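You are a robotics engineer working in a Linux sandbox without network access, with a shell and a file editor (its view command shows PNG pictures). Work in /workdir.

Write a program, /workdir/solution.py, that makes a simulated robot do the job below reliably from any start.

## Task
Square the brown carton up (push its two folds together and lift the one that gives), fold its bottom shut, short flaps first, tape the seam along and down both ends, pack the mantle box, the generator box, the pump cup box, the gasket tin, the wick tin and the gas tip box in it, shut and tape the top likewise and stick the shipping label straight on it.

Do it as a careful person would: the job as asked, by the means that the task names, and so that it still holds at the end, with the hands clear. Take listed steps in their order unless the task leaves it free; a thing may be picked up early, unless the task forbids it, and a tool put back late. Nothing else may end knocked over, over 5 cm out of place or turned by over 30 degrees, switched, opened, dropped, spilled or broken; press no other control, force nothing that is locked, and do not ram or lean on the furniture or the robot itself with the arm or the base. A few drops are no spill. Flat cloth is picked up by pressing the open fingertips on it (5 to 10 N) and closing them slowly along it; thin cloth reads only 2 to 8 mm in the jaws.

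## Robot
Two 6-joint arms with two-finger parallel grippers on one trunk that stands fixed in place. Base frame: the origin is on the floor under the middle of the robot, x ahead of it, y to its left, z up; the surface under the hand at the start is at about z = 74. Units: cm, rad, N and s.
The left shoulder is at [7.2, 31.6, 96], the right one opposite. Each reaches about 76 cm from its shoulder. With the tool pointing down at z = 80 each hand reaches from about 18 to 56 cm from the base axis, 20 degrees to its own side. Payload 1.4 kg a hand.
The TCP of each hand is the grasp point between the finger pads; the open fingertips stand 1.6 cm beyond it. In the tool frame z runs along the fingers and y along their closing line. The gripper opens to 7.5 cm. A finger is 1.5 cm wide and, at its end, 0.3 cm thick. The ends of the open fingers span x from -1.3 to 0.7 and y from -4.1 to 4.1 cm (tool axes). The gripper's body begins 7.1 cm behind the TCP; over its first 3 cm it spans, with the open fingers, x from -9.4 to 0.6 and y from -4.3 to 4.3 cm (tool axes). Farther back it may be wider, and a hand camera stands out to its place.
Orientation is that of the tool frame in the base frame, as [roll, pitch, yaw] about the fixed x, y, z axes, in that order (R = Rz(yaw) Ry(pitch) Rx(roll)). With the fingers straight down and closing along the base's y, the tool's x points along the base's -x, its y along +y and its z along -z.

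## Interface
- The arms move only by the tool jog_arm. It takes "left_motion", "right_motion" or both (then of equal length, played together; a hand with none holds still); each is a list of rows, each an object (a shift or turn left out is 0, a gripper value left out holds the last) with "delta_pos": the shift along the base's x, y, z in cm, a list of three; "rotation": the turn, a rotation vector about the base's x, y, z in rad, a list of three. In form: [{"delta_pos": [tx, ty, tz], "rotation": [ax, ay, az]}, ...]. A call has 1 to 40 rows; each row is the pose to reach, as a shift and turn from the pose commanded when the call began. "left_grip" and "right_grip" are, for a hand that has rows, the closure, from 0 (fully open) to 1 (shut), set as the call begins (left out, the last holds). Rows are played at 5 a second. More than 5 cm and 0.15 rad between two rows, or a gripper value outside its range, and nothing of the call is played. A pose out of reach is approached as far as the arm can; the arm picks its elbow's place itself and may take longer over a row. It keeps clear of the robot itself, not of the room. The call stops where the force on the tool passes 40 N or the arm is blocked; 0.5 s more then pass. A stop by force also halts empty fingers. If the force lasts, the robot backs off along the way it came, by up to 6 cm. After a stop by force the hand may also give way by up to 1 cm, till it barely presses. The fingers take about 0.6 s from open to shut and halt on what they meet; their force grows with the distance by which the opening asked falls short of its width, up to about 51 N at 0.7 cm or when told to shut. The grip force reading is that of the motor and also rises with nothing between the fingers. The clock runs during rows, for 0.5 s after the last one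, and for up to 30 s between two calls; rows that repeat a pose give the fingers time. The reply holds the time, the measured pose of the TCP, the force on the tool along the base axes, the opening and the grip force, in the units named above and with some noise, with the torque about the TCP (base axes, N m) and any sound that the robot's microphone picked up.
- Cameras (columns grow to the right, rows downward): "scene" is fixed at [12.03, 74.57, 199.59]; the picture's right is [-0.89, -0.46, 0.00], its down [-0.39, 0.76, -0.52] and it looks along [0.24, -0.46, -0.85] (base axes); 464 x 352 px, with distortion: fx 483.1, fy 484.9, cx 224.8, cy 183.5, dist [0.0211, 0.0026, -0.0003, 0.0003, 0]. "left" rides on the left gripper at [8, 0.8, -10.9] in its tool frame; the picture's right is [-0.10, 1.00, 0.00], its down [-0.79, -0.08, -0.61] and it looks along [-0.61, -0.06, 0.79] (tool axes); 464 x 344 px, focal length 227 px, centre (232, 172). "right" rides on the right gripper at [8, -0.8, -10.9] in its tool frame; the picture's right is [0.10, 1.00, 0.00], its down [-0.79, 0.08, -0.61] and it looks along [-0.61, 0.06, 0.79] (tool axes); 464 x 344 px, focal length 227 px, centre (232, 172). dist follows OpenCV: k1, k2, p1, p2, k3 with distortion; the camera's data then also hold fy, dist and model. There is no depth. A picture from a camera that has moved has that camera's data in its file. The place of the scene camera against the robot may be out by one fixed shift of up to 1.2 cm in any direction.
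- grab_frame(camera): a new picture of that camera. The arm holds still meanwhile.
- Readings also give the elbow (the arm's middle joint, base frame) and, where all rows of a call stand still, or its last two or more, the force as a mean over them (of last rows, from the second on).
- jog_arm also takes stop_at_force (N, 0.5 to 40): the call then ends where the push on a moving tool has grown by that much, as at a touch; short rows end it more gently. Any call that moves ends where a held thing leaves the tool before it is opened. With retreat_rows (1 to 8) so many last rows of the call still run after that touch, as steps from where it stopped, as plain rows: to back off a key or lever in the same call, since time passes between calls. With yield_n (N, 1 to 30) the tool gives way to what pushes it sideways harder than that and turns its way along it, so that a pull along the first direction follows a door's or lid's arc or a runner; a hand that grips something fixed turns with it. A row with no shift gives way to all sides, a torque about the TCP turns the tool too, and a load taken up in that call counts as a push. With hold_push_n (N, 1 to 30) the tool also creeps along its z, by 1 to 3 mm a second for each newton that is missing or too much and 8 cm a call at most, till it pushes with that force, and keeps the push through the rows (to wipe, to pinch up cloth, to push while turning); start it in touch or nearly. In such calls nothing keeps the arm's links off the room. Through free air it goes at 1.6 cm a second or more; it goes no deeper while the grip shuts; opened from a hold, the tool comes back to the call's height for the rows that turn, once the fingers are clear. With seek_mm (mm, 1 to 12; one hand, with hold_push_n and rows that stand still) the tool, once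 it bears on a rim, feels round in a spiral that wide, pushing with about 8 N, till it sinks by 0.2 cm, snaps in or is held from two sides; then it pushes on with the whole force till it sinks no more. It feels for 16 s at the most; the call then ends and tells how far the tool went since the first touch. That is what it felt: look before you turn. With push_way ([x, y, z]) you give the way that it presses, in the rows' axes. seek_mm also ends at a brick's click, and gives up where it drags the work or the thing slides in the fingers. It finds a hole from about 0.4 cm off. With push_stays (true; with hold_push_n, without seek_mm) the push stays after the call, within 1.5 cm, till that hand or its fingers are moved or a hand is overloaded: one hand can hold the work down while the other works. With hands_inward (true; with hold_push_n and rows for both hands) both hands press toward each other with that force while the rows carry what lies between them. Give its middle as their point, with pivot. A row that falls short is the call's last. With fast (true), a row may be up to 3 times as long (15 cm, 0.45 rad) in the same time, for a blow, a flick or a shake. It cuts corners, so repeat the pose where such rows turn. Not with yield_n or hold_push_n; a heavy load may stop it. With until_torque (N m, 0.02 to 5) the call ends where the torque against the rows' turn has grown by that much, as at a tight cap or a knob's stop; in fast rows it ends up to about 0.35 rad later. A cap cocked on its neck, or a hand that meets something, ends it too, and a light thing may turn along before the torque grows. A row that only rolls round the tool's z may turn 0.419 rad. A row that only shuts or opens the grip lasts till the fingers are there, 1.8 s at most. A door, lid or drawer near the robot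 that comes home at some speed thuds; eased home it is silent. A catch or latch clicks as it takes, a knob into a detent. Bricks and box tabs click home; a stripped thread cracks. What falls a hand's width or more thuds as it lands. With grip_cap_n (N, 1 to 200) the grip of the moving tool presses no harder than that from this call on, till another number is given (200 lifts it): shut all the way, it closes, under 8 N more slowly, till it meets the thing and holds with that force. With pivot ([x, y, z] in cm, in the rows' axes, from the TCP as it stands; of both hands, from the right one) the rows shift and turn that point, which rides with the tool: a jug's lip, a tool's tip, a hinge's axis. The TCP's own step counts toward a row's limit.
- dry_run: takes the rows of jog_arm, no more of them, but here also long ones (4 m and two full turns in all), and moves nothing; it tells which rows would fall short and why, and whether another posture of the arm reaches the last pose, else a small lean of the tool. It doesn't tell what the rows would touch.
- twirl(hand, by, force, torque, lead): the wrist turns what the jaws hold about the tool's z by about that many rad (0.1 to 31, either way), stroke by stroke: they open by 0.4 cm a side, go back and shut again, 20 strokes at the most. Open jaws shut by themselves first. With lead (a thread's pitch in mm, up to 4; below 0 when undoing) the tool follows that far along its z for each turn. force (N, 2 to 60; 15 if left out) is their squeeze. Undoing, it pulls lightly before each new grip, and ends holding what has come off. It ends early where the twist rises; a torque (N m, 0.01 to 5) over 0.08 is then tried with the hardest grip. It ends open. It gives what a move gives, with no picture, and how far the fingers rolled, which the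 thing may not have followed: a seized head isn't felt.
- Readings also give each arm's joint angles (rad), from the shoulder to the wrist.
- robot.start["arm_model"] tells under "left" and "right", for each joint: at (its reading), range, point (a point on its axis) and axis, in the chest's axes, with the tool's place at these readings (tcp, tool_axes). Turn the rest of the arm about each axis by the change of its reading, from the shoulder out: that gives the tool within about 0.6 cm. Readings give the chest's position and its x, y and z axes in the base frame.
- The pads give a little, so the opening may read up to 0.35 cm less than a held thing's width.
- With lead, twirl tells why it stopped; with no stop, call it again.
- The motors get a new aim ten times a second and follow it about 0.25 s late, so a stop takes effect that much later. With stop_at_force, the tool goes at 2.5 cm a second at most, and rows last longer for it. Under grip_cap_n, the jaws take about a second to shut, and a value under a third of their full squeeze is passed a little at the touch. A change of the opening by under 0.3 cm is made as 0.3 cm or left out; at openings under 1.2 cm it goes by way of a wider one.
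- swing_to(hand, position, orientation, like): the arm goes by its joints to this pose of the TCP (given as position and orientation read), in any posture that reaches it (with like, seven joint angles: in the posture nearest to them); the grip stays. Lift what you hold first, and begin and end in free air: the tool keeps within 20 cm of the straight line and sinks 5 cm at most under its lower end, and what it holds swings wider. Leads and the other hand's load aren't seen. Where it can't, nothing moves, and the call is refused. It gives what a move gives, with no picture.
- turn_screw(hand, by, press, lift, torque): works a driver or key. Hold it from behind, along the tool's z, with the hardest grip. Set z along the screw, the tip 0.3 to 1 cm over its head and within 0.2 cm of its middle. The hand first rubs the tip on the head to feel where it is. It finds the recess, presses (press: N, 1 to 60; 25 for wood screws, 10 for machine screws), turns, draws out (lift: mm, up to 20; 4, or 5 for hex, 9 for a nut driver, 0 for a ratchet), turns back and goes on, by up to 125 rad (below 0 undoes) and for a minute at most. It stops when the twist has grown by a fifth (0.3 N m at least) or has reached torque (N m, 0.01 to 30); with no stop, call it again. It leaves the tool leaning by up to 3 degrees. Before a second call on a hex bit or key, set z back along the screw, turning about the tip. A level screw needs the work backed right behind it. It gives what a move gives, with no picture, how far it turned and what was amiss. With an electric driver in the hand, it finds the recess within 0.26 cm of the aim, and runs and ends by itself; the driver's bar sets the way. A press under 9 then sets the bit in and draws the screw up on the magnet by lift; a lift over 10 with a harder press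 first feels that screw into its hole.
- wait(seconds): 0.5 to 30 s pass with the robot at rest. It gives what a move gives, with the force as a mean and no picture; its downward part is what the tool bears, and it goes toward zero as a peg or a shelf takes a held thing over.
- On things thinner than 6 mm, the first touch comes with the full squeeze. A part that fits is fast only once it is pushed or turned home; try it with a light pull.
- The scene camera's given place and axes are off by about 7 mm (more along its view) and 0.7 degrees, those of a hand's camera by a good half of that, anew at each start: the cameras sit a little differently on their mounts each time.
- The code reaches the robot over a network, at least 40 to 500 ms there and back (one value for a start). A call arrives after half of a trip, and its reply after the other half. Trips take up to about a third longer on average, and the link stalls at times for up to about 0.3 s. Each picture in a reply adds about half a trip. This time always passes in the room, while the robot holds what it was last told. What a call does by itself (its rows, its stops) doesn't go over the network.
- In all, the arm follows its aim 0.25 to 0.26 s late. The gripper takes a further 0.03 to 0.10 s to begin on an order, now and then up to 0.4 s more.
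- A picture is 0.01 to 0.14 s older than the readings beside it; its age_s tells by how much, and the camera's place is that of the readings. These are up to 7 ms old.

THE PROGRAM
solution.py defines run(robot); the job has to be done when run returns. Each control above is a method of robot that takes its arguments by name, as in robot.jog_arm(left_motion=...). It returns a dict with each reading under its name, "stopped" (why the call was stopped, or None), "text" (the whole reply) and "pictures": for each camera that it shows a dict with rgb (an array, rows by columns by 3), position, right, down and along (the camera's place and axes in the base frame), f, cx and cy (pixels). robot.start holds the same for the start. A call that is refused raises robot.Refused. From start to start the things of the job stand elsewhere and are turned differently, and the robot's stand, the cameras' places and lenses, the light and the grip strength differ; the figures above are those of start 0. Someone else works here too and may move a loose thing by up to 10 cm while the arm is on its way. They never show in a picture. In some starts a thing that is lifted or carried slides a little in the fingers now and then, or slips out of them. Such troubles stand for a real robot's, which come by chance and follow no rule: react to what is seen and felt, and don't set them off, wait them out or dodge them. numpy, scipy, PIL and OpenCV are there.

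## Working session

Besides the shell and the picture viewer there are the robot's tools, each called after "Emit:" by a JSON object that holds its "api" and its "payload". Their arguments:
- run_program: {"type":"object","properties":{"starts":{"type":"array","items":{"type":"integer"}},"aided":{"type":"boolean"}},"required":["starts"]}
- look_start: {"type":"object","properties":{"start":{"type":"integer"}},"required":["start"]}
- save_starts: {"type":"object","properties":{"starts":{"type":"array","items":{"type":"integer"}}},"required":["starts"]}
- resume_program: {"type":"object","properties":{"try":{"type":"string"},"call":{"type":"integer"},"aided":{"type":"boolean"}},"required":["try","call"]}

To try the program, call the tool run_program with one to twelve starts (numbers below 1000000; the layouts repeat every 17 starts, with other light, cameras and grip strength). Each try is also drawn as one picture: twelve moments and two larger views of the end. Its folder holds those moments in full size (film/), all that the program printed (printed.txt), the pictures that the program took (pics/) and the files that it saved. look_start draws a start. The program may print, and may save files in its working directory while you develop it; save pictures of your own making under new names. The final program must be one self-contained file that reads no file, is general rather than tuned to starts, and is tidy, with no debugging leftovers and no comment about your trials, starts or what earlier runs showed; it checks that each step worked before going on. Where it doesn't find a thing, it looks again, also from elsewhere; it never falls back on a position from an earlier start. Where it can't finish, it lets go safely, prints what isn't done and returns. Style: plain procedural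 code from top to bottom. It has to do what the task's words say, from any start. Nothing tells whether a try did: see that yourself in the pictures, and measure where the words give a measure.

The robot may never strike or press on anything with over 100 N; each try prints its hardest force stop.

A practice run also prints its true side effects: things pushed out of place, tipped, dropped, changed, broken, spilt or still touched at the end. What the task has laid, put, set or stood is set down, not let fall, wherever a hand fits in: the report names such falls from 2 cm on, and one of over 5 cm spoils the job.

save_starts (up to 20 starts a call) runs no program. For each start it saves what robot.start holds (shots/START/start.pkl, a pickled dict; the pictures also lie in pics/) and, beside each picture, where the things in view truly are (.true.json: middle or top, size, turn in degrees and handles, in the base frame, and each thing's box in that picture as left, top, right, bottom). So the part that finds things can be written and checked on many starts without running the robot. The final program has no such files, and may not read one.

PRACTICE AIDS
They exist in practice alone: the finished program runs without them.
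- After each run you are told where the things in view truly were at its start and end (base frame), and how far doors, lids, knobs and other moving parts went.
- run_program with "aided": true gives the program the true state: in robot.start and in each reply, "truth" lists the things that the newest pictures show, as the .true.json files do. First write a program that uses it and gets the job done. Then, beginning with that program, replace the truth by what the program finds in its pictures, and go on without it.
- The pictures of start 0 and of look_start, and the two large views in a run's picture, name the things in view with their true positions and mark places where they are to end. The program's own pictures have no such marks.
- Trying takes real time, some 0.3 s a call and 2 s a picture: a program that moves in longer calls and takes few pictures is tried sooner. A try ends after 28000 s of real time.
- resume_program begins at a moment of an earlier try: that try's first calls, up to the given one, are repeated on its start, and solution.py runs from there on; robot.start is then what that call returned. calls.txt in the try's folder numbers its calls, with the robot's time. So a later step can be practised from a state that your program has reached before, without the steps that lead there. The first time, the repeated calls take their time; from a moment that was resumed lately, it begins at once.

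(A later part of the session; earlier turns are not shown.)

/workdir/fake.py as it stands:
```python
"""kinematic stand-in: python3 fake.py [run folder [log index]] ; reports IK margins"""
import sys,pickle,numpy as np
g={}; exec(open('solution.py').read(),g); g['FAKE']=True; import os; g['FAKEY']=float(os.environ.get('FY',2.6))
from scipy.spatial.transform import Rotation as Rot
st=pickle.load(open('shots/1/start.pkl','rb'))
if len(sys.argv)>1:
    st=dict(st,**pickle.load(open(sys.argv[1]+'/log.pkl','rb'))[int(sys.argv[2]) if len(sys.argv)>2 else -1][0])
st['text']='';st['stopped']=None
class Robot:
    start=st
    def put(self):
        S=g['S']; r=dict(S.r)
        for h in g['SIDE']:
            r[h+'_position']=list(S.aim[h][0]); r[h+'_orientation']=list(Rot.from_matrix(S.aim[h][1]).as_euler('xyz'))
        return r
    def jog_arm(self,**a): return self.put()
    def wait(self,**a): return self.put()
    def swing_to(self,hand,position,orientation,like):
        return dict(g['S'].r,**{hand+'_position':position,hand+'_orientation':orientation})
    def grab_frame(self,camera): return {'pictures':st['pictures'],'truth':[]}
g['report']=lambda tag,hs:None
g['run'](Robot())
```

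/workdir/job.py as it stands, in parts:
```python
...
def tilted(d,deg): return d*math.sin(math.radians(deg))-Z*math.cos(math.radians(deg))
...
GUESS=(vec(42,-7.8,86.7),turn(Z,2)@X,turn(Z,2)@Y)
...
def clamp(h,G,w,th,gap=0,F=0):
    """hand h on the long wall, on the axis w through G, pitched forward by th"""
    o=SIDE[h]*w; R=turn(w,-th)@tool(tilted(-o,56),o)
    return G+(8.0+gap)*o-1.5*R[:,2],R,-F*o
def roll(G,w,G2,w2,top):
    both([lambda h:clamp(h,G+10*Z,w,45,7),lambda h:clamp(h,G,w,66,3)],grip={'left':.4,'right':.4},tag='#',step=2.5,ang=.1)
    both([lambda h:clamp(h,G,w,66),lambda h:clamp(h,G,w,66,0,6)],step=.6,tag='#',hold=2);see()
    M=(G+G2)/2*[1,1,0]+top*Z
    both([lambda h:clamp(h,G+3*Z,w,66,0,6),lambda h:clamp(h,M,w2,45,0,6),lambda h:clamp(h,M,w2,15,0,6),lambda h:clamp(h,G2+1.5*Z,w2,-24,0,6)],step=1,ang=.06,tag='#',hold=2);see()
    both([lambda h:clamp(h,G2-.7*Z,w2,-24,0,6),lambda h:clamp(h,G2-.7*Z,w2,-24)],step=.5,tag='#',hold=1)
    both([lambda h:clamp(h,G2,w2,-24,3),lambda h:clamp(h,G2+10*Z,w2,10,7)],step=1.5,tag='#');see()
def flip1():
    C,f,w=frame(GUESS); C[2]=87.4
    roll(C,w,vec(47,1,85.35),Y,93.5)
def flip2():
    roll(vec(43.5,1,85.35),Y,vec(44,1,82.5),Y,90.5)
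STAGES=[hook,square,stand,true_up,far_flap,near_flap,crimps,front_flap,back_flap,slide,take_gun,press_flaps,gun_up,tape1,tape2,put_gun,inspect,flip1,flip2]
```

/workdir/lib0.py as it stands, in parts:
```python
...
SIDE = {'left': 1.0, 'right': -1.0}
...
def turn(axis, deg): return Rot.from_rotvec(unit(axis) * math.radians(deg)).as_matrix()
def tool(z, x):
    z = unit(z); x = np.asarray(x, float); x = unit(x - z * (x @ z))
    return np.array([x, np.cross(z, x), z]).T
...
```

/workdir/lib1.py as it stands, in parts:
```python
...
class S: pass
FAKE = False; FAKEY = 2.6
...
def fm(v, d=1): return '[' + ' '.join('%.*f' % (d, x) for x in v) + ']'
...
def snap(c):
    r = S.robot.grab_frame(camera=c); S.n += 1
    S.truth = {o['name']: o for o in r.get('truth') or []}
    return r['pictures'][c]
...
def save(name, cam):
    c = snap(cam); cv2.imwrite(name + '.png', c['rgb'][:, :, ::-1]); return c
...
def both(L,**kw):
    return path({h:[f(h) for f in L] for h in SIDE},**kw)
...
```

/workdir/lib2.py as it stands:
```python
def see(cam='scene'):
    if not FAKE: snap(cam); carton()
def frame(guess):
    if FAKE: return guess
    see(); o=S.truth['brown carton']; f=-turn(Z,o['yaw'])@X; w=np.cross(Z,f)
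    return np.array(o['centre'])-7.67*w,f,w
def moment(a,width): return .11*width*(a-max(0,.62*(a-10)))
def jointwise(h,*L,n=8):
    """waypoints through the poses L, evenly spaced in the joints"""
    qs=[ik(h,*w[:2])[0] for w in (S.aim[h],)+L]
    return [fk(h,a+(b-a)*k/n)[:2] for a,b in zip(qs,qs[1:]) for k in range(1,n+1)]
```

View /workdir/v/m.png

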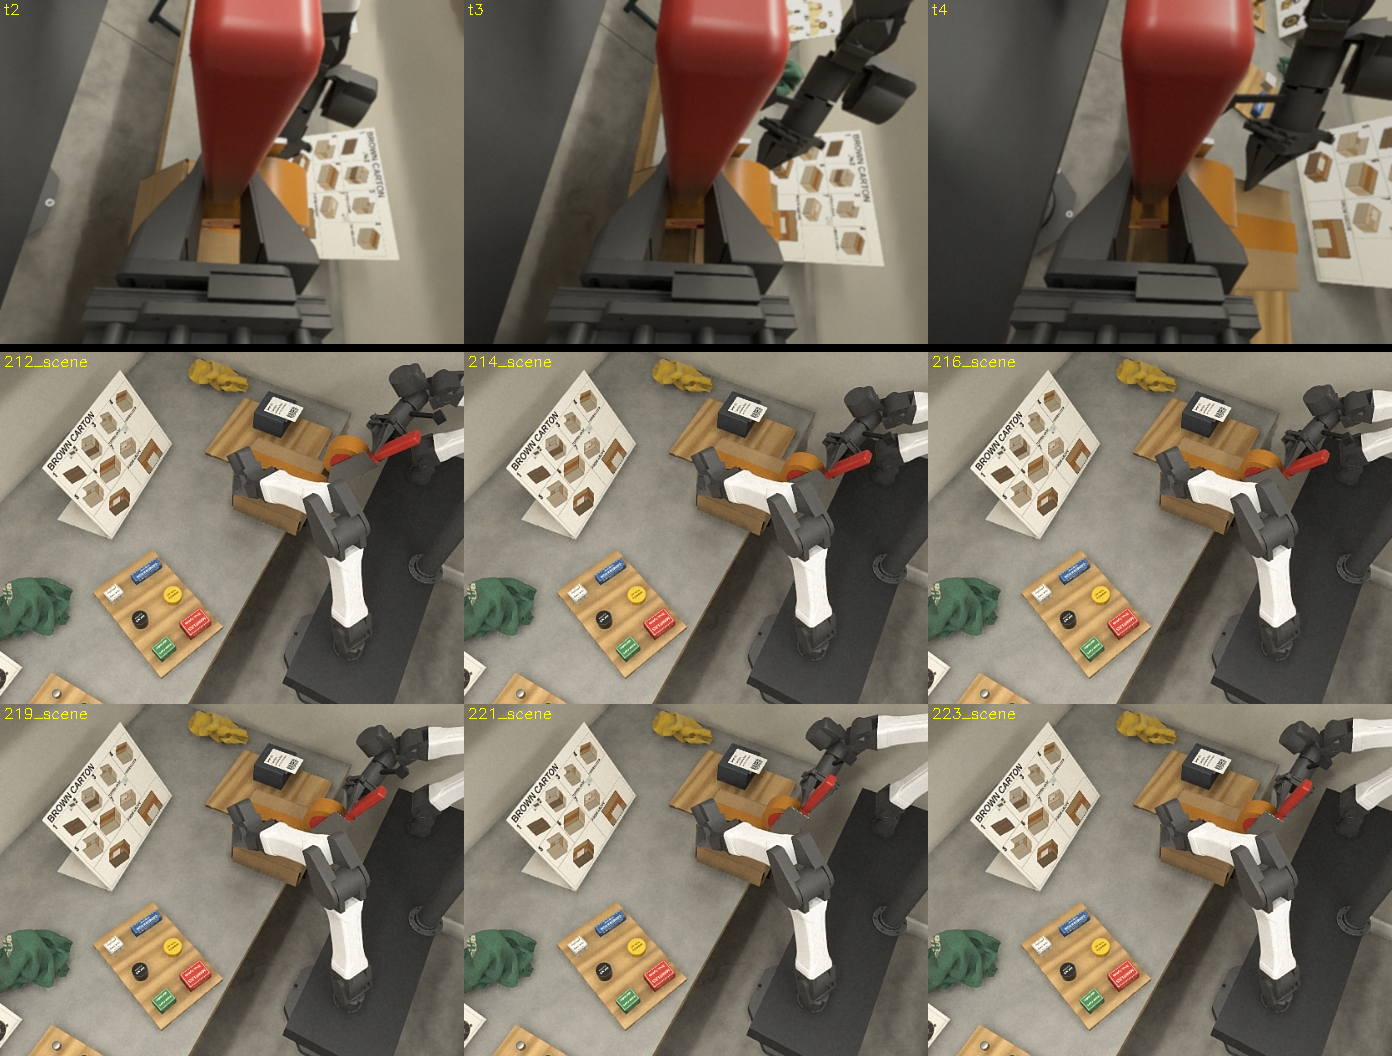

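```bash
cd /workdir
python3 - <<'E'
s=open('job.py').read()
i=s.index('    M=(G+G2)/2'); j=s.index('    both([lambda h:clamp(h,G2-.7')
s=s[:i]+'''    M=(G+G2)/2*[1,1,0]+top*Z
    for P,ww,th in ((G+1.5*Z,w,66),(G+3*Z,w,66),((G+M)/2+Z,w,56),(M,w2,45),(M,w2,15),(G2+1.5*Z,w2,-24)):
        both([lambda h:clamp(h,P,ww,th,0,6)],step=1,ang=.06,hold=2);see()
'''+s[j:]
open('job.py','w').write(s)
E
python3 mk.py runs/084_start1 inspect flip1
```

```text
-- flip1 197
CLOSE 2.0 pair 44 call 198 row 9/12 [39.8 -1.0 88.6] [40.2 -15.2 87.6]
CLOSE 1.9 pair 44 call 199 row 1/4 [39.8 -1.0 91.1] [40.7 -15.1 90.1]
CLOSE 1.9 pair 44 call 200 row 1/4 [39.9 -1.0 92.7] [40.9 -15.1 91.8]
CLOSE 1.9 pair 44 call 201 row 2/5 [41.4 1.4 94.1] [42.2 -12.8 93.3]
CLOSE 1.8 pair 44 call 202 row 3/6 [43.1 3.7 96.1] [43.3 -10.4 95.9]
CLOSE 2.0 pair 44 call 204 row 0/14 [44.1 4.2 94.7] [44.1 -10.0 94.7]
resume call 197
```

Emit:
{"api": "resume_program", "payload": {"try": "runs/084_start1", "call": 197, "aided": true}}

```text
start 1: the program ran to its end; ended at 433 s after 19 calls; force stops 0; side effects: none; picture: runs/085_start1/film.png
truly, at the start (base frame, cm): brown carton middle [51.4, 10.1, 74.2], turned -88.0 degrees; mantle box middle [43.4, 39.2, 76.7], turned 67.0 degrees; brown carton inside top [46.9, 9.9, 81.8], turned -88.0 degrees; generator box middle [63.7, 32.1, 76.4], turned 68.0 degrees; pump cup box middle [47.1, 49.1, 76.6], turned 72.0 degrees; gasket tin middle [53.0, 35.1, 76.4], turned 67.0 degrees; wick tin middle [56.9, 45.4, 76.8], turned 72.0 degrees; gas tip box middle [67.6, 42.4, 76.5], turned 72.0 degrees; shipping label middle [54.4, -39.9, 82.7], turned -89.0 degrees; brown carton back bottom flap middle [43.0, -5.2, 75.1], turned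 to 0.0 degrees (shut 90.0, open 0.0); brown carton front bottom flap middle [42.5, 9.8, 74.2], turned to 0.0 degrees (shut 90.0, open 0.0); brown carton left bottom flap middle [42.8, 13.3, 74.8], turned to 0.0 degrees (shut 90.0, open 0.0); brown carton back wall middle [51.9, -4.9, 75.1], turned to 178.0 degrees (shut 90.0, open 0.0); brown carton left wall middle [51.3, 13.6, 74.8], turned to 2.0 degrees (shut 90.0, open 0.0); brown carton back top flap middle [60.7, -4.7, 75.1], turned to 0.0 degrees (shut 90.0, open 0.0); red tape gun middle [53.5, -24.4, 78.1], turned 1.0 degrees
truly, at the end (base frame, cm): brown carton middle [43.0, 4.4, 86.6], turned 178.0 degrees; mantle box middle [43.4, 39.2, 76.7], turned 67.0 degrees; brown carton inside top [42.7, -3.3, 91.1], turned 178.0 degrees; generator box middle [63.7, 32.1, 76.4], turned 68.0 degrees; pump cup box middle [47.1, 49.1, 76.6], turned 72.0 degrees; gasket tin middle [53.0, 35.1, 76.4], turned 67.0 degrees; wick tin middle [56.9, 45.4, 76.8], turned 72.0 degrees; gas tip box middle [67.6, 42.4, 76.5], turned 72.0 degrees; shipping label middle [54.4, -39.9, 82.7], turned -89.0 degrees; brown carton back bottom flap middle [42.5, -7.1, 91.7], turned to 90.4 degrees (shut 90.0, open 0.0); brown carton back wall middle [42.3, -11.0, 86.6], turned to 90.5 degrees (shut 90.0, open 0.0); brown carton left bottom flap middle [50.0, -3.5, 91.0], turned to 94.0 degrees (shut 90.0, open 0.0); brown carton left wall middle [53.8, -3.7, 86.6], turned to 89.5 degrees (shut 90.0, open 0.0); brown carton front bottom flap middle [42.8, 0.6, 91.7], turned to 90.4 degrees (shut 90.0, open 0.0); brown carton right bottom flap middle [35.3, -3.1, 91.2], turned to 91.6 degrees (shut 90.0, open 0.0); brown carton back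 top flap middle [42.3, -10.6, 77.8], turned to 4.7 degrees (shut 90.0, open 0.0)
truly, parts that move: brown carton back bottom flap turns from 90 (shut) to 0 (open) degrees: 0 at the start, 0 to 90.4 on the way, 90.4 at the end; brown carton front bottom flap turns from 90 (shut) to 0 (open) degrees: 0 at the start, 0 to 90.5 on the way, 90.4 at the end; brown carton left bottom flap turns from 90 (shut) to 0 (open) degrees: 0 at the start, 0 to 94.4 on the way, 94 at the end; brown carton back wall turns from 90 (shut) to 0 (open) degrees: 178 at the start, 90.5 to 178 on the way, 90.5 at the end; brown carton left wall turns from 90 (shut) to 0 (open) degrees: 2 at the start, 2 to 89.5 on the way, 89.5 at the end; brown carton back top flap turns from 90 (shut) to 0 (open) degrees: 0 at the start, 0 to 4.7 on the way, 4.7 at the end; brown carton right wall turns from 90 (shut) to 0 (open) degrees: 89.5 at the start, 89.5 to 89.5 on the way, 89.5 at the end; brown carton front top flap turns from 90 (shut) to 0 (open) degrees: -0.5 at the start, -0.5 to 6.6 on the way, 0.6 at the end
-- flip1 197
   T 198 bbf=90 rbf=92 fbf=90 lbf=94 | carton [43.0 0.2 86.6] y179 t90
   T 201 fbf=90 bbf=90 rbf=92 lbf=94 | carton [43.2 -0.1 86.6] y178 t90
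202  l p[42.4 1.6 89.0] e[0.2 -0.2 -0.3] a[-0 1 -0] F[1 6 -2] w4.54
202  r p[42.0 -16.9 88.8] e[0.1 -0.2 -0.4] a[-0 1 -0] F[-0 -8 -4] w4.49  
   T 203 fbf=90 bbf=90 rbf=92 lbf=94 | carton [43.1 -0.1 87.8] y178 t90
204  l p[42.4 1.6 90.5] e[0.1 -0.2 -0.2] a[-0 1 -0] F[0 8 -3] w4.54
204  r p[42.1 -16.9 90.3] e[0.2 -0.2 -0.4] a[-0 1 -0] F[0 -8 -5] w4.49  
   T 205 fbf=90 bbf=90 rbf=92 lbf=94 | carton [43.0 -0.1 89.3] y179 t90
206  l p[43.2 3.6 91.3] e[-0.1 -0.3 -0.6] a[0 1 -0] F[-1 6 -4] w4.54
206  r p[43.4 -14.8 92.1] e[0.4 -0.3 0.2] a[-0 -1 -0] F[1 -6 -3] w4.48  
   T 207 bbf=90 fbf=90 rbf=92 | carton [43.4 2.2 89.7] y-175 t94
208  l p[43.5 3.5 95.3] e[-0.8 -2.5 1.2] a[-3 -1 -5] F[-0 -0 -2] w4.54
208  r p[43.8 -10.5 95.2] e[-0.5 2.0 1.1] a[2 -2 5] F[-3 -1 -0] w4.48  
   T 209 fbf=90 bbf=90 rbf=92 lbf=94 | carton [42.8 5.2 86.6] y179 t90
210  l p[44.3 3.7 95.3] e[-0.4 -2.3 1.0] a[-4 -1 -4] F[-4 0 -1] w4.54
210  r p[44.3 -10.5 95.2] e[-0.4 2.0 0.9] a[4 -1 4] F[-5 1 -1] w4.48  
   T 211 fbf=90 bbf=90 rbf=92 | carton [42.8 5.2 86.6] y179 t90
212  l p[47.5 6.4 92.8] e[0.2 -3.9 5.2] a[-12 -1 -0] F[-7 -1 9] w4.49
212  r p[48.0 -5.2 93.4] e[0.6 3.1 5.8] a[12 -4 1] F[-6 -3 9] w4.44  
   T 213 bbf=90 fbf=90 rbf=92 ftf=4 | carton [42.8 5.7 86.6] y179 t90
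   T 216 bbf=90 lbf=94 fbf=90 rbf=92 | carton [43.0 4.4 86.6] y178 t90 | gun [53.7 -25.0 78.1] y0 t0
```

```bash
cd /workdir; sed -i 's/inspect,flip1,flip2\]/inspect,flip1,flip1b,flip2]/; s/^def flip2():/def flip1b(): flip1()\ndef flip2():/' job.py; python3 mk.py runs/085_start1 flip1 flip1b | grep -v CLOSE
```

```text
-- flip1b 216
resume call 216
```

Emit:
{"api": "resume_program", "payload": {"try": "runs/085_start1", "call": 216, "aided": true}}

```text
start 1: the program ran to its end; ended at 462 s after 19 calls; force stops 0; side effects: none; picture: runs/086_start1/film.png
truly, at the start (base frame, cm): brown carton middle [51.4, 10.1, 74.2], turned -88.0 degrees; mantle box middle [43.4, 39.2, 76.7], turned 67.0 degrees; brown carton inside top [46.9, 9.9, 81.8], turned -88.0 degrees; generator box middle [63.7, 32.1, 76.4], turned 68.0 degrees; pump cup box middle [47.1, 49.1, 76.6], turned 72.0 degrees; gasket tin middle [53.0, 35.1, 76.4], turned 67.0 degrees; wick tin middle [56.9, 45.4, 76.8], turned 72.0 degrees; gas tip box middle [67.6, 42.4, 76.5], turned 72.0 degrees; shipping label middle [54.4, -39.9, 82.7], turned -89.0 degrees; brown carton back bottom flap middle [43.0, -5.2, 75.1], turned to 0.0 degrees (shut 90.0, open 0.0); brown carton front bottom flap middle [42.5, 9.8, 74.2], turned to 0.0 degrees (shut 90.0, open 0.0); brown carton left bottom flap middle [42.8, 13.3, 74.8], turned to 0.0 degrees (shut 90.0, open 0.0); brown carton back wall middle [51.9, -4.9, 75.1], turned to 178.0 degrees (shut 90.0, open 0.0); brown carton left wall middle [51.3, 13.6, 74.8], turned to 2.0 degrees (shut 90.0, open 0.0); brown carton back top flap middle [60.7, -4.7, 75.1], turned to 0.0 degrees (shut 90.0, open 0.0); red tape gun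 middle [53.5, -24.4, 78.1], turned 1.0 degrees
truly, at the end (base frame, cm): brown carton middle [43.4, 7.3, 86.6], turned 180.0 degrees; mantle box middle [43.4, 39.2, 76.7], turned 67.0 degrees; brown carton inside top [43.3, -0.4, 91.1], turned 180.0 degrees; generator box middle [63.7, 32.1, 76.4], turned 68.0 degrees; pump cup box middle [47.1, 49.1, 76.6], turned 72.0 degrees; gasket tin middle [53.0, 35.1, 76.4], turned 67.0 degrees; wick tin middle [56.9, 45.4, 76.8], turned 72.0 degrees; gas tip box middle [67.6, 42.4, 76.5], turned 72.0 degrees; shipping label middle [54.4, -39.9, 82.7], turned -89.0 degrees; brown carton back bottom flap middle [43.2, -4.3, 91.7], turned to 90.4 degrees (shut 90.0, open 0.0); brown carton back wall middle [43.2, -8.1, 86.6], turned to 90.5 degrees (shut 90.0, open 0.0); brown carton front bottom flap middle [43.3, 3.5, 91.7], turned to 90.4 degrees (shut 90.0, open 0.0); brown carton left bottom flap middle [50.6, -0.4, 91.1], turned to 93.9 degrees (shut 90.0, open 0.0); brown carton right bottom flap middle [35.9, -0.4, 91.2], turned to 91.1 degrees (shut 90.0, open 0.0); brown carton left wall middle [54.4, -0.5, 86.6], turned to 89.5 degrees (shut 90.0, open 0.0); brown carton back top flap middle [43.2, -7.8, 77.8], turned to 4.4 degrees (shut 90.0, open 0.0)
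truly, parts that move: brown carton back bottom flap turns from 90 (shut) to 0 (open) degrees: 0 at the start, 0 to 90.4 on the way, 90.4 at the end; brown carton front bottom flap turns from 90 (shut) to 0 (open) degrees: 0 at the start, 0 to 90.5 on the way, 90.4 at the end; brown carton left bottom flap turns from 90 (shut) to 0 (open) degrees: 0 at the start, 0 to 94.4 on the way, 93.9 at the end; brown carton back wall turns from 90 (shut) to 0 (open) degrees: 178 at the start, 90.5 to 178 on the way, 90.5 at the end; brown carton left wall turns from 90 (shut) to 0 (open) degrees: 2 at the start, 2 to 89.5 on the way, 89.5 at the end; brown carton back top flap turns from 90 (shut) to 0 (open) degrees: 0 at the start, -5.3 to 4.7 on the way, 4.4 at the end; brown carton right bottom flap turns from 90 (shut) to 0 (open) degrees: 92.5 at the start, 91.1 to 92.5 on the way, 91.1 at the end; brown carton right wall turns from 90 (shut) to 0 (open) degrees: 89.5 at the start, 89.5 to 89.5 on the way, 89.5 at the end
-- flip1b 216
   T 217 bbf=90 lbf=94 fbf=90 rbf=92 btf=5 | carton [43.0 4.4 86.6] y178 t90
   T 220 fbf=90 bbf=90 btf=5 rbf=92 lbf=94 | carton [43.1 4.2 86.7] y178 t90
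221  l p[42.4 5.7 89.0] e[0.1 -0.3 -0.2] a[-0 1 -1] F[1 7 -2] w4.54
221  r p[42.0 -12.6 89.0] e[0.3 -0.2 -0.3] a[-0 1 -0] F[-0 -8 0] w4.49  
   T 222 fbf=90 bbf=90 btf=5 rbf=92 lbf=94 | carton [43.0 4.1 88.1] y179 t90
223  l p[42.4 5.8 90.5] e[0.1 -0.2 -0.2] a[-0 1 -1] F[-0 7 -4] w4.54
223  r p[41.9 -12.7 90.4] e[0.3 -0.2 -0.3] a[-0 1 -0] F[0 -7 -4] w4.49  
   T 224 fbf=90 bbf=90 btf=5 rbf=91 lbf=94 | carton [42.9 4.1 89.6] y179 t90
225  l p[43.2 6.7 91.2] e[-0.3 -0.4 -0.7] a[-0 1 -0] F[-2 4 -3] w4.54
225  r p[43.2 -11.7 92.0] e[0.4 -0.2 0.1] a[-0 -1 -0] F[0 -7 -4] w4.48  
   T 226 bbf=90 fbf=90 rbf=91 btf=5 | carton [43.4 5.3 89.8] y-175 t95
227  l p[43.6 5.9 95.2] e[-0.7 -2.2 1.1] a[-3 -1 -5] F[2 -0 -1] w4.54
227  r p[44.0 -8.9 95.2] e[-0.3 1.5 1.1] a[3 -2 4] F[-2 -1 -1] w4.48  
   T 228 fbf=90 bbf=90 rbf=91 lbf=94 lw=90 | carton [43.0 6.9 86.6] y-179 t90
229  l p[44.2 5.8 95.2] e[-0.5 -2.4 0.9] a[-4 -1 -4] F[-5 -1 -1] w4.54
229  r p[44.2 -8.3 95.3] e[-0.4 2.1 1.0] a[4 -1 4] F[-5 1 -2] w4.48  
   T 230 bbf=90 fbf=90 rbf=91 btf=4 | carton [43.0 6.9 86.6] y-179 t90
231  l p[47.6 6.5 92.8] e[0.2 -3.7 5.2] a[-12 -2 -0] F[-7 -1 8] w4.49
231  r p[47.8 -5.0 93.4] e[0.4 3.3 5.8] a[12 -3 1] F[-7 -1 9] w4.44  
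   T 232 bbf=90 fbf=90 rbf=91 btf=4 | carton [43.0 7.0 86.6] y-179 t90
   T 235 bbf=90 fbf=90 lbf=94 rbf=91 btf=4 | carton [43.4 7.3 86.6] y180 t90
```

```bash
cd /workdir; ls runs/086_start1/pics/*.png; python3 - <<'E'
import cv2,glob,numpy as np
f=sorted(glob.glob('runs/086_start1/pics/*scene.png'))[2:5]
cv2.imwrite('v/a.png',np.hstack([cv2.resize(cv2.imread(x)[40:240,200:380],None,fx=2.7,fy=2.7,interpolation=cv2.INTER_CUBIC) for x in f]))
E
```

```text
runs/086_start1/pics/268_scene.png
runs/086_start1/pics/269_scene.png
runs/086_start1/pics/272_scene.png
runs/086_start1/pics/274_scene.png
runs/086_start1/pics/276_scene.png
runs/086_start1/pics/278_scene.png
runs/086_start1/pics/280_scene.png
runs/086_start1/pics/282_scene.png
runs/086_start1/pics/284_scene.png
runs/086_start1/pics/287_scene.png
```

View /workdir/v/a.png

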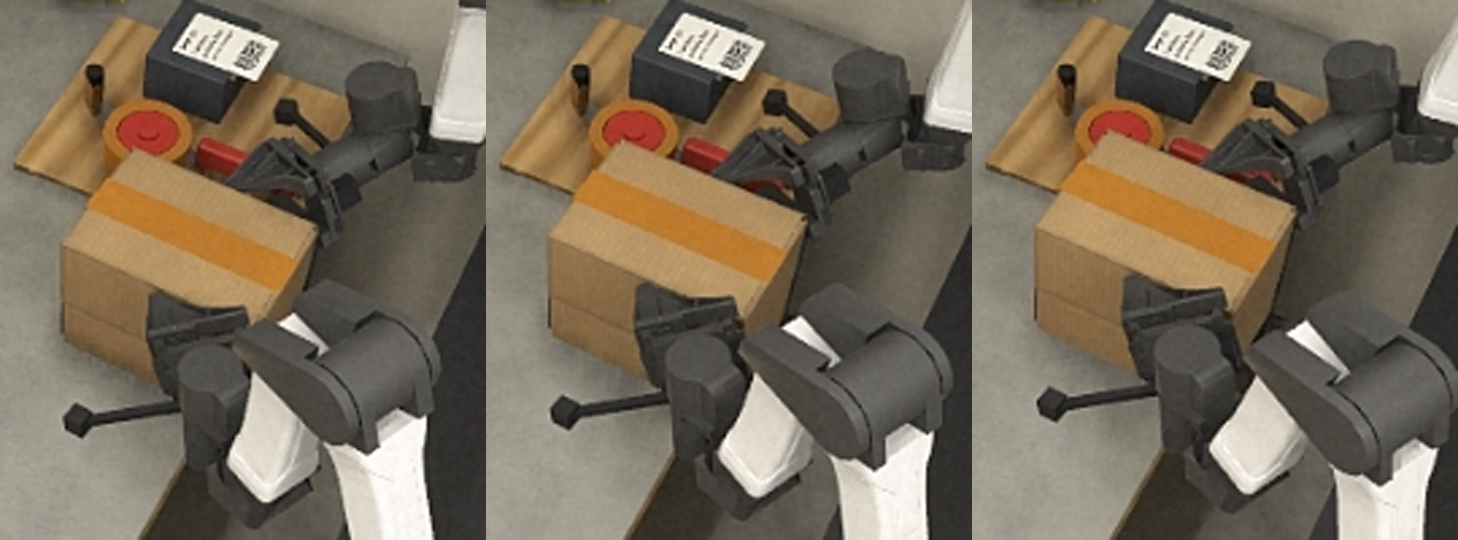

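```bash
cd /workdir; cat >> lib2.py <<'E'
LOC={'':(0,7.67,0),' back wall':(0,-7.67,0),' left wall':(11.15,0,0),' right wall':(-11.15,0,0),' front bottom flap':(0,3.85,5.1),' back bottom flap':(0,-3.85,5.1),' left bottom flap':(7.4,0,4.55),' right bottom flap':(-7.4,0,4.6),' inside':None}
def bx():
    if FAKE: return
    snap('scene'); A=[(v,S.truth['brown carton'+k]['centre']) for k,v in LOC.items() if v and 'brown carton'+k in S.truth]
    if len(A)<3: print('   B ?',len(A)); return
    a,b=np.array(A,float).transpose(1,0,2); r=Rot.align_vectors(b-b.mean(0),a-a.mean(0))[0]
    print('   B',S.n,len(A),fm(b.mean(0)-r.apply(a.mean(0))),'rot',fm(np.degrees(r.as_rotvec()),0))
E
python3 - <<'E'
s=open('job.py').read()
s=s.replace("def flip1b(): flip1()","""def flip1b():
    C,f,w=frame(GUESS); G=C*[1,1,0]+87.4*Z
    both([lambda h:clamp(h,G+10*Z,w,45,7),lambda h:clamp(h,G,w,60,3)],grip={'left':.4,'right':.4},tag='#',step=2.5,ang=.1)
    both([lambda h:clamp(h,G,w,60),lambda h:clamp(h,G,w,60,0,9)],step=.6,tag='#',hold=2);bx()
    for z,th in ((3,60),(7,60),(7,55),(7,45),(7,30),(7,0)):
        both([lambda h:clamp(h,G+z*Z,w,th,0,9)],step=1,ang=.06,hold=2);bx()""")
open('job.py','w').write(s)
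E
python3 mk.py runs/085_start1 flip1 flip1b | tail -5
```

```text
CLOSE 0.6 pair 44 call 220 row 1/4 [39.5 -1.7 97.9] [40.2 -14.2 96.5]
CLOSE 0.5 pair 44 call 221 row 0/5 [39.6 -1.7 98.0] [40.3 -14.2 96.7]
CLOSE 0.3 pair 44 call 222 row 2/7 [40.1 -1.7 97.2] [40.7 -14.3 96.2]
CLOSE 0.3 pair 44 call 223 row 1/11 [40.6 -1.7 97.3] [41.2 -14.3 96.4]
resume call 216
```

Emit:
{"api": "resume_program", "payload": {"try": "runs/085_start1", "call": 216, "aided": true}}

```text
start 1: the program ran to its end; ended at 454 s after 16 calls; force stops 0; side effects: none; picture: runs/087_start1/film.png
truly, at the start (base frame, cm): brown carton middle [51.4, 10.1, 74.2], turned -88.0 degrees; mantle box middle [43.4, 39.2, 76.7], turned 67.0 degrees; brown carton inside top [46.9, 9.9, 81.8], turned -88.0 degrees; generator box middle [63.7, 32.1, 76.4], turned 68.0 degrees; pump cup box middle [47.1, 49.1, 76.6], turned 72.0 degrees; gasket tin middle [53.0, 35.1, 76.4], turned 67.0 degrees; wick tin middle [56.9, 45.4, 76.8], turned 72.0 degrees; gas tip box middle [67.6, 42.4, 76.5], turned 72.0 degrees; shipping label middle [54.4, -39.9, 82.7], turned -89.0 degrees; brown carton back bottom flap middle [43.0, -5.2, 75.1], turned to 0.0 degrees (shut 90.0, open 0.0); brown carton front bottom flap middle [42.5, 9.8, 74.2], turned to 0.0 degrees (shut 90.0, open 0.0); brown carton left bottom flap middle [42.8, 13.3, 74.8], turned to 0.0 degrees (shut 90.0, open 0.0); brown carton back wall middle [51.9, -4.9, 75.1], turned to 178.0 degrees (shut 90.0, open 0.0); brown carton left wall middle [51.3, 13.6, 74.8], turned to 2.0 degrees (shut 90.0, open 0.0); brown carton back top flap middle [60.7, -4.7, 75.1], turned to 0.0 degrees (shut 90.0, open 0.0); red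 tape gun middle [53.5, -24.4, 78.1], turned 1.0 degrees
truly, at the end (base frame, cm): brown carton middle [38.2, 3.5, 86.6], turned -173.0 degrees; mantle box middle [43.4, 39.2, 76.7], turned 67.0 degrees; brown carton inside top [39.2, -4.1, 91.1], turned -173.0 degrees; generator box middle [63.7, 32.1, 76.4], turned 68.0 degrees; pump cup box middle [47.1, 49.1, 76.6], turned 72.0 degrees; gasket tin middle [53.0, 35.1, 76.4], turned 67.0 degrees; wick tin middle [56.9, 45.4, 76.8], turned 72.0 degrees; gas tip box middle [67.6, 42.4, 76.5], turned 72.0 degrees; shipping label middle [54.4, -39.9, 82.7], turned -89.0 degrees; brown carton back bottom flap middle [39.5, -7.9, 91.7], turned to 90.3 degrees (shut 90.0, open 0.0); brown carton front bottom flap middle [38.7, -0.2, 91.7], turned to 90.4 degrees (shut 90.0, open 0.0); brown carton back wall middle [40.0, -11.7, 86.6], turned to 90.5 degrees (shut 90.0, open 0.0); brown carton right bottom flap middle [31.8, -5.0, 91.2], turned to 91.1 degrees (shut 90.0, open 0.0); brown carton left wall middle [50.2, -2.7, 86.6], turned to 89.5 degrees (shut 90.0, open 0.0); brown carton right wall middle [28.0, -5.5, 86.6], turned to 89.5 degrees (shut 90.0, open 0.0); brown carton front top flap middle [38.2, 3.5, 77.8], turned to 1.4 degrees (shut 90.0, open 0.0)
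truly, parts that move: brown carton back bottom flap turns from 90 (shut) to 0 (open) degrees: 0 at the start, 0 to 90.4 on the way, 90.3 at the end; brown carton front bottom flap turns from 90 (shut) to 0 (open) degrees: 0 at the start, 0 to 90.4 on the way, 90.4 at the end; brown carton left bottom flap turns from 90 (shut) to 0 (open) degrees: 0 at the start, 0 to 94 on the way, 93.7 at the end; brown carton back wall turns from 90 (shut) to 0 (open) degrees: 178 at the start, 90.5 to 178 on the way, 90.5 at the end; brown carton left wall turns from 90 (shut) to 0 (open) degrees: 2 at the start, 2 to 89.5 on the way, 89.5 at the end; brown carton back top flap turns from 90 (shut) to 0 (open) degrees: 0 at the start, 0 to 4.7 on the way, 4.5 at the end; brown carton right bottom flap turns from 90 (shut) to 0 (open) degrees: 91.6 at the start, 91.1 to 91.6 on the way, 91.1 at the end; brown carton front top flap turns from 90 (shut) to 0 (open) degrees: 0.6 at the start, 0.5 to 1.4 on the way, 1.4 at the end
-- flip1b 216
   T 217 bbf=90 lbf=94 lw=90 fbf=90 rbf=92 btf=5 | carton [43.0 4.4 86.6] y178 t90
   B 220 6 [42.9 -3.5 86.6] rot [0 0 -2]
221  l p[42.4 5.7 90.6] e[0.1 -0.3 -0.3] a[-0 1 -0] F[-0 10 -2] w4.54
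221  r p[41.9 -12.6 90.5] e[0.3 -0.2 -0.3] a[-0 1 -0] F[0 -10 -4] w4.48  
   B 222 6 [42.8 -3.6 89.5] rot [1 1 -2]
223  l p[42.2 5.6 94.6] e[-0.1 -0.4 -0.3] a[-1 1 -1] F[-0 10 -3] w4.54
223  r p[41.8 -12.7 94.5] e[0.1 -0.2 -0.3] a[-0 1 -0] F[0 -11 -4] w4.48  
   B 224 6 [42.6 -3.6 93.4] rot [0 1 -2]
225  l p[42.0 5.6 94.2] e[-0.3 -0.4 -0.7] a[-0 2 -1] F[-1 8 -4] w4.54
225  r p[42.0 -12.7 94.8] e[0.3 -0.2 -0.1] a[-0 0 -0] F[1 -6 -3] w4.48  
   B 226 6 [42.9 -3.4 92.2] rot [5 8 4]
227  l p[41.1 2.9 96.7] e[-1.3 -3.1 1.7] a[-4 -2 -7] F[-1 1 -2] w4.54
227  r p[40.9 -10.0 96.7] e[-0.9 2.5 1.7] a[4 -2 7] F[-3 -2 -0] w4.48  
   B 228 8 [39.1 -4.1 86.6] rot [-0 0 7]
229  l p[41.4 2.7 96.7] e[-1.2 -3.3 1.6] a[-5 -1 -7] F[-4 1 -1] w4.54
229  r p[41.1 -9.6 96.6] e[-0.9 2.9 1.5] a[5 -2 7] F[-5 1 -1] w4.48  
   B 230 8 [39.1 -4.1 86.6] rot [-0 0 7]
231  l p[42.4 2.8 96.6] e[-0.7 -3.2 1.4] a[-6 -1 -4] F[-5 0 -0] w4.54
231  r p[42.1 -9.7 96.7] e[-0.3 2.8 1.4] a[6 -1 4] F[-2 1 -1] w4.48  
   B 232 7 [39.1 -4.1 86.6] rot [-0 0 7]
```

```bash
cd /workdir; python3 - <<'E'
s=open('job.py').read()
i=s.index('def flip1b'); j=s.index('def flip2')
s=s[:i]+"""def clamp2(h,G,w,th,gap=0,F=0):
    o=SIDE[h]*w; R=turn(w,-th)@tool(tilted(-o,68),o)
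    return G+(8.0+gap)*o-1.5*R[:,2],R,-F*o
def flip1b():
    C,f,w=frame(GUESS); G=C*[1,1,0]+87.4*Z
    both([lambda h:clamp2(h,G+10*Z,w,45,7),lambda h:clamp2(h,G,w,60,3)],grip={'left':.4,'right':.4},tag='#',step=2.5,ang=.1)
    both([lambda h:clamp2(h,G,w,60),lambda h:clamp2(h,G,w,60,0,5)],step=.6,tag='#',hold=2);bx()
    for z,th in ((7,60),(7,55),(7,45),(7,30),(7,0),(7,-25)):
        both([lambda h:clamp2(h,G+z*Z,w,th,0,5)],step=1,ang=.06,hold=2);bx()
"""+s[j:]
open('job.py','w').write(s)
E
python3 mk.py runs/085_start1 flip1 flip1b | tail -5
```

```text
MARGIN -0.44 right # 216 [42.2 -24.2 97.8] [-0.27 0.22 1.97 1.06 0.27 -2.50]
CLOSE 2.0 pair 44 call 217 row 8/11 [40.3 -0.1 88.1] [40.8 -15.9 87.5]
CLOSE 1.9 pair 44 call 218 row 2/9 [40.4 -0.1 92.3] [41.4 -15.9 91.7]
MARGIN -0.17 right  223 [42.6 -17.2 94.9] [-0.02 0.77 1.21 1.71 0.41 -1.69]
resume call 216
```

Emit:
{"api": "resume_program", "payload": {"try": "runs/085_start1", "call": 216, "aided": true}}

```text
start 1: the program ran to its end; ended at 456 s after 16 calls; force stops 0; side effects: or carton back top is still touched; or carton front top is still touched; picture: runs/088_start1/film.png
truly, at the start (base frame, cm): brown carton middle [51.4, 10.1, 74.2], turned -88.0 degrees; mantle box middle [43.4, 39.2, 76.7], turned 67.0 degrees; brown carton inside top [46.9, 9.9, 81.8], turned -88.0 degrees; generator box middle [63.7, 32.1, 76.4], turned 68.0 degrees; pump cup box middle [47.1, 49.1, 76.6], turned 72.0 degrees; gasket tin middle [53.0, 35.1, 76.4], turned 67.0 degrees; wick tin middle [56.9, 45.4, 76.8], turned 72.0 degrees; gas tip box middle [67.6, 42.4, 76.5], turned 72.0 degrees; shipping label middle [54.4, -39.9, 82.7], turned -89.0 degrees; brown carton back bottom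 flap middle [43.0, -5.2, 75.1], turned to 0.0 degrees (shut 90.0, open 0.0); brown carton front bottom flap middle [42.5, 9.8, 74.2], turned to 0.0 degrees (shut 90.0, open 0.0); brown carton left bottom flap middle [42.8, 13.3, 74.8], turned to 0.0 degrees (shut 90.0, open 0.0); brown carton back wall middle [51.9, -4.9, 75.1], turned to 178.0 degrees (shut 90.0, open 0.0); brown carton left wall middle [51.3, 13.6, 74.8], turned to 2.0 degrees (shut 90.0, open 0.0); brown carton back top flap middle [60.7, -4.7, 75.1], turned to 0.0 degrees (shut 90.0, open 0.0); red tape gun middle [53.5, -24.4, 78.1], turned 1.0 degrees
truly, at the end (base frame, cm): brown carton middle [31.0, 4.1, 84.8], turned -179.0 degrees; mantle box middle [43.4, 39.2, 76.7], turned 67.0 degrees; brown carton inside top [34.9, -3.6, 87.0], turned -179.0 degrees; generator box middle [63.7, 32.1, 76.4], turned 68.0 degrees; pump cup box middle [47.1, 49.1, 76.6], turned 72.0 degrees; gasket tin middle [53.0, 35.1, 76.4], turned 67.0 degrees; wick tin middle [56.9, 45.4, 76.8], turned 72.0 degrees; gas tip box middle [67.6, 42.4, 76.5], turned 72.0 degrees; shipping label middle [54.4, -39.9, 82.7], turned -89.0 degrees; brown carton back bottom flap middle [35.4, -7.5, 87.3], turned to 90.2 degrees (shut 90.0, open 0.0); brown carton front bottom flap middle [35.4, 0.3, 87.3], turned to 90.4 degrees (shut 90.0, open 0.0); brown carton right bottom flap middle [31.4, -3.7, 93.5], turned to 90.7 degrees (shut 90.0, open 0.0); brown carton back wall middle [31.0, -11.3, 84.8], turned to 90.5 degrees (shut 90.0, open 0.0); brown carton right wall middle [25.5, -3.7, 94.5], turned to 89.5 degrees (shut 90.0, open 0.0); brown carton left wall middle [36.6, -3.5, 75.1], turned to 89.5 degrees (shut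 90.0, open 0.0); brown carton front top flap middle [23.3, 4.0, 80.4], turned to 0.8 degrees (shut 90.0, open 0.0)
truly, parts that move: brown carton back bottom flap turns from 90 (shut) to 0 (open) degrees: 0 at the start, 0 to 90.4 on the way, 90.2 at the end; brown carton front bottom flap turns from 90 (shut) to 0 (open) degrees: 0 at the start, 0 to 90.4 on the way, 90.4 at the end; brown carton left bottom flap turns from 90 (shut) to 0 (open) degrees: 0 at the start, 0 to 94 on the way, 94 at the end; brown carton back wall turns from 90 (shut) to 0 (open) degrees: 178 at the start, 90.5 to 178 on the way, 90.5 at the end; brown carton left wall turns from 90 (shut) to 0 (open) degrees: 2 at the start, 2 to 89.5 on the way, 89.5 at the end; brown carton back top flap turns from 90 (shut) to 0 (open) degrees: 0 at the start, 0 to 4.7 on the way, 4.6 at the end; brown carton right bottom flap turns from 90 (shut) to 0 (open) degrees: 91.6 at the start, 90.7 to 91.6 on the way, 90.7 at the end; brown carton front top flap turns from 90 (shut) to 0 (open) degrees: 0.6 at the start, 0.6 to 0.8 on the way, 0.8 at the end
-- flip1b 216
   T 217 bbf=90 lbf=94 lw=90 fbf=90 rbf=92 btf=5 | carton [43.0 4.4 86.6] y178 t90
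   B 220 6 [42.8 -3.4 86.6] rot [0 0 -2]
221  l p[42.4 5.7 94.5] e[-0.1 -0.4 -0.2] a[-1 1 -1] F[0 6 -2] w4.54
221  r p[42.0 -12.7 94.4] e[0.1 -0.1 -0.3] a[-0 1 -0] F[-0 -6 -4] w4.48  
   B 222 6 [42.5 -3.5 93.5] rot [1 1 -2]
223  l p[42.6 5.7 94.6] e[-0.0 -0.4 -0.1] a[-0 0 -1] F[-1 3 -3] w4.54
223  r p[42.1 -12.8 94.4] e[0.1 -0.2 -0.3] a[-1 1 -0] F[-1 -3 -4] w4.49  
   B 224 6 [42.5 -3.5 93.5] rot [1 6 -1]
225  l p[42.6 5.6 94.9] e[-0.1 -0.5 0.1] a[-1 0 -1] F[-1 3 -2] w4.54
225  r p[42.1 -12.8 94.3] e[0.1 -0.1 -0.4] a[-1 1 -0] F[-1 -4 -4] w4.49  
   B 226 6 [42.3 -3.5 93.4] rot [2 15 -1]
227  l p[42.7 5.6 94.7] e[-0.1 -0.5 -0.2] a[-1 1 -1] F[-2 4 1] w4.54
227  r p[42.5 -12.8 94.6] e[0.4 -0.2 -0.3] a[-1 -0 -0] F[-3 -3 -1] w4.48  
   B 228 6 [41.6 -3.0 91.4] rot [7 51 6]
229  l p[42.8 4.6 95.5] e[-0.3 -1.5 0.5] a[-3 -1 -2] F[-5 -1 -1] w4.54
229  r p[42.4 -11.7 95.5] e[0.0 0.9 0.5] a[2 -1 2] F[-5 1 -1] w4.48  
   B 230 7 [31.0 -3.6 84.8] rot [0 60 0]
231  l p[43.1 4.5 95.3] e[-0.2 -1.6 0.4] a[-2 -0 -1] F[-5 -2 -1] w4.54
231  r p[42.8 -11.5 95.5] e[0.1 1.1 0.6] a[3 -1 1] F[-4 1 0] w4.48  
   B 232 7 [31.0 -3.6 84.8] rot [0 60 0]
```

```bash
cd /workdir; python3 - <<'E'
s=open('job.py').read()
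s=s.replace("""    for z,th in ((7,60),(7,55),(7,45),(7,30),(7,0),(7,-25)):
        both([lambda h:clamp2(h,G+z*Z,w,th,0,5)],step=1,ang=.06,hold=2);bx()
""","""    for z,th,n in ((7,60,2),(7,60,25),(7,60,25),(7,60,25),(10,60,2),(7,60,2),(7,52,2),(7,44,2),(7,36,2),(7,28,2),(7,20,2)):
        both([lambda h:clamp2(h,G+z*Z,w,th,0,6)],step=1,ang=.03,hold=n,tag='#');bx()
    save('e1','left');save('e2','right')
""")
open('job.py','w').write(s)
E
python3 mk.py runs/085_start1 flip1 flip1b | tail -1
```

```text
resume call 216
```

Emit:
{"api": "resume_program", "payload": {"try": "runs/085_start1", "call": 216, "aided": true}}

```text
start 1: the program ran to its end; ended at 479 s after 28 calls; force stops 0; side effects: or carton is still touched; or carton back is still touched; picture: runs/089_start1/film.png
truly, at the start (base frame, cm): brown carton middle [51.4, 10.1, 74.2], turned -88.0 degrees; mantle box middle [43.4, 39.2, 76.7], turned 67.0 degrees; brown carton inside top [46.9, 9.9, 81.8], turned -88.0 degrees; generator box middle [63.7, 32.1, 76.4], turned 68.0 degrees; pump cup box middle [47.1, 49.1, 76.6], turned 72.0 degrees; gasket tin middle [53.0, 35.1, 76.4], turned 67.0 degrees; wick tin middle [56.9, 45.4, 76.8], turned 72.0 degrees; gas tip box middle [67.6, 42.4, 76.5], turned 72.0 degrees; shipping label middle [54.4, -39.9, 82.7], turned -89.0 degrees; brown carton back bottom flap middle [43.0, -5.2, 75.1], turned to 0.0 degrees (shut 90.0, open 0.0); brown carton front bottom flap middle [42.5, 9.8, 74.2], turned to 0.0 degrees (shut 90.0, open 0.0); brown carton left bottom flap middle [42.8, 13.3, 74.8], turned to 0.0 degrees (shut 90.0, open 0.0); brown carton back wall middle [51.9, -4.9, 75.1], turned to 178.0 degrees (shut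 90.0, open 0.0); brown carton left wall middle [51.3, 13.6, 74.8], turned to 2.0 degrees (shut 90.0, open 0.0); brown carton back top flap middle [60.7, -4.7, 75.1], turned to 0.0 degrees (shut 90.0, open 0.0); red tape gun middle [53.5, -24.4, 78.1], turned 1.0 degrees
truly, at the end (base frame, cm): brown carton middle [40.5, 4.7, 92.5], turned -153.0 degrees; mantle box middle [43.4, 39.2, 76.7], turned 67.0 degrees; generator box middle [63.7, 32.1, 76.4], turned 68.0 degrees; pump cup box middle [47.1, 49.1, 76.6], turned 72.0 degrees; gasket tin middle [53.0, 35.1, 76.4], turned 67.0 degrees; wick tin middle [56.9, 45.4, 76.8], turned 72.0 degrees; gas tip box middle [67.6, 42.4, 76.5], turned 72.0 degrees; shipping label middle [54.4, -39.9, 82.7], turned -89.0 degrees; brown carton back wall middle [40.9, -10.4, 89.6], turned to 90.5 degrees (shut 90.0, open 0.0); brown carton front bottom flap middle [45.3, 0.7, 93.6], turned to 90.3 degrees (shut 90.0, open 0.0); brown carton back bottom flap middle [45.5, -6.9, 92.2], turned to 90.0 degrees (shut 90.0, open 0.0); brown carton front top flap middle [32.3, 5.0, 89.2], turned to 0.6 degrees (shut 90.0, open 0.0); brown carton right wall middle [36.6, -5.0, 101.2], turned to 89.5 degrees (shut 90.0, open 0.0); brown carton back top flap middle [32.7, -9.7, 86.5], turned to 4.6 degrees (shut 90.0, open 0.0); brown carton right top flap middle [28.8, -4.6, 98.1], turned to 0.7 degrees (shut 90.0, open 0.0); red tape gun middle [53.7, -25.0, 78.1], turned 0.0 degrees
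truly, parts that move: brown carton back bottom flap turns from 90 (shut) to 0 (open) degrees: 0 at the start, 0 to 90.4 on the way, 90 at the end; brown carton front bottom flap turns from 90 (shut) to 0 (open) degrees: 0 at the start, 0 to 90.4 on the way, 90.3 at the end; brown carton left bottom flap turns from 90 (shut) to 0 (open) degrees: 0 at the start, 0 to 94 on the way, 94 at the end; brown carton back wall turns from 90 (shut) to 0 (open) degrees: 178 at the start, 90.5 to 178 on the way, 90.5 at the end; brown carton left wall turns from 90 (shut) to 0 (open) degrees: 2 at the start, 2 to 89.5 on the way, 89.5 at the end; brown carton back top flap turns from 90 (shut) to 0 (open) degrees: 0 at the start, 0 to 4.7 on the way, 4.6 at the end; brown carton right bottom flap turns from 90 (shut) to 0 (open) degrees: 91.6 at the start, 90 to 91.6 on the way, 90 at the end; brown carton front top flap turns from 90 (shut) to 0 (open) degrees: 0.6 at the start, 0.6 to 0.6 on the way, 0.6 at the end
-- flip1b 216
   T 217 bbf=90 lbf=94 lw=90 fbf=90 rbf=92 btf=5 | carton [43.0 4.4 86.6] y178 t90
   B 220 6 [42.7 -3.4 86.6] rot [0 1 -2]
   B 222 6 [42.5 -3.5 93.4] rot [1 1 -1]
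   B 224 6 [42.5 -3.5 93.5] rot [1 1 -1]
   B 226 6 [42.6 -3.5 93.6] rot [1 1 -1]
   B 228 6 [42.6 -3.5 93.6] rot [1 1 -1]
   B 230 6 [42.4 -3.6 96.4] rot [1 1 -1]
   B 232 6 [42.4 -3.6 93.0] rot [1 2 -1]
   B 234 6 [42.4 -3.6 93.3] rot [2 9 -0]
   B 236 6 [42.3 -3.6 93.5] rot [2 16 -0]
   B 238 6 [41.5 -3.1 91.2] rot [6 53 7]
   B 240 6 [41.0 -3.0 90.9] rot [7 61 7]
   B 242 5 [40.7 -2.9 91.0] rot [9 68 8]
```

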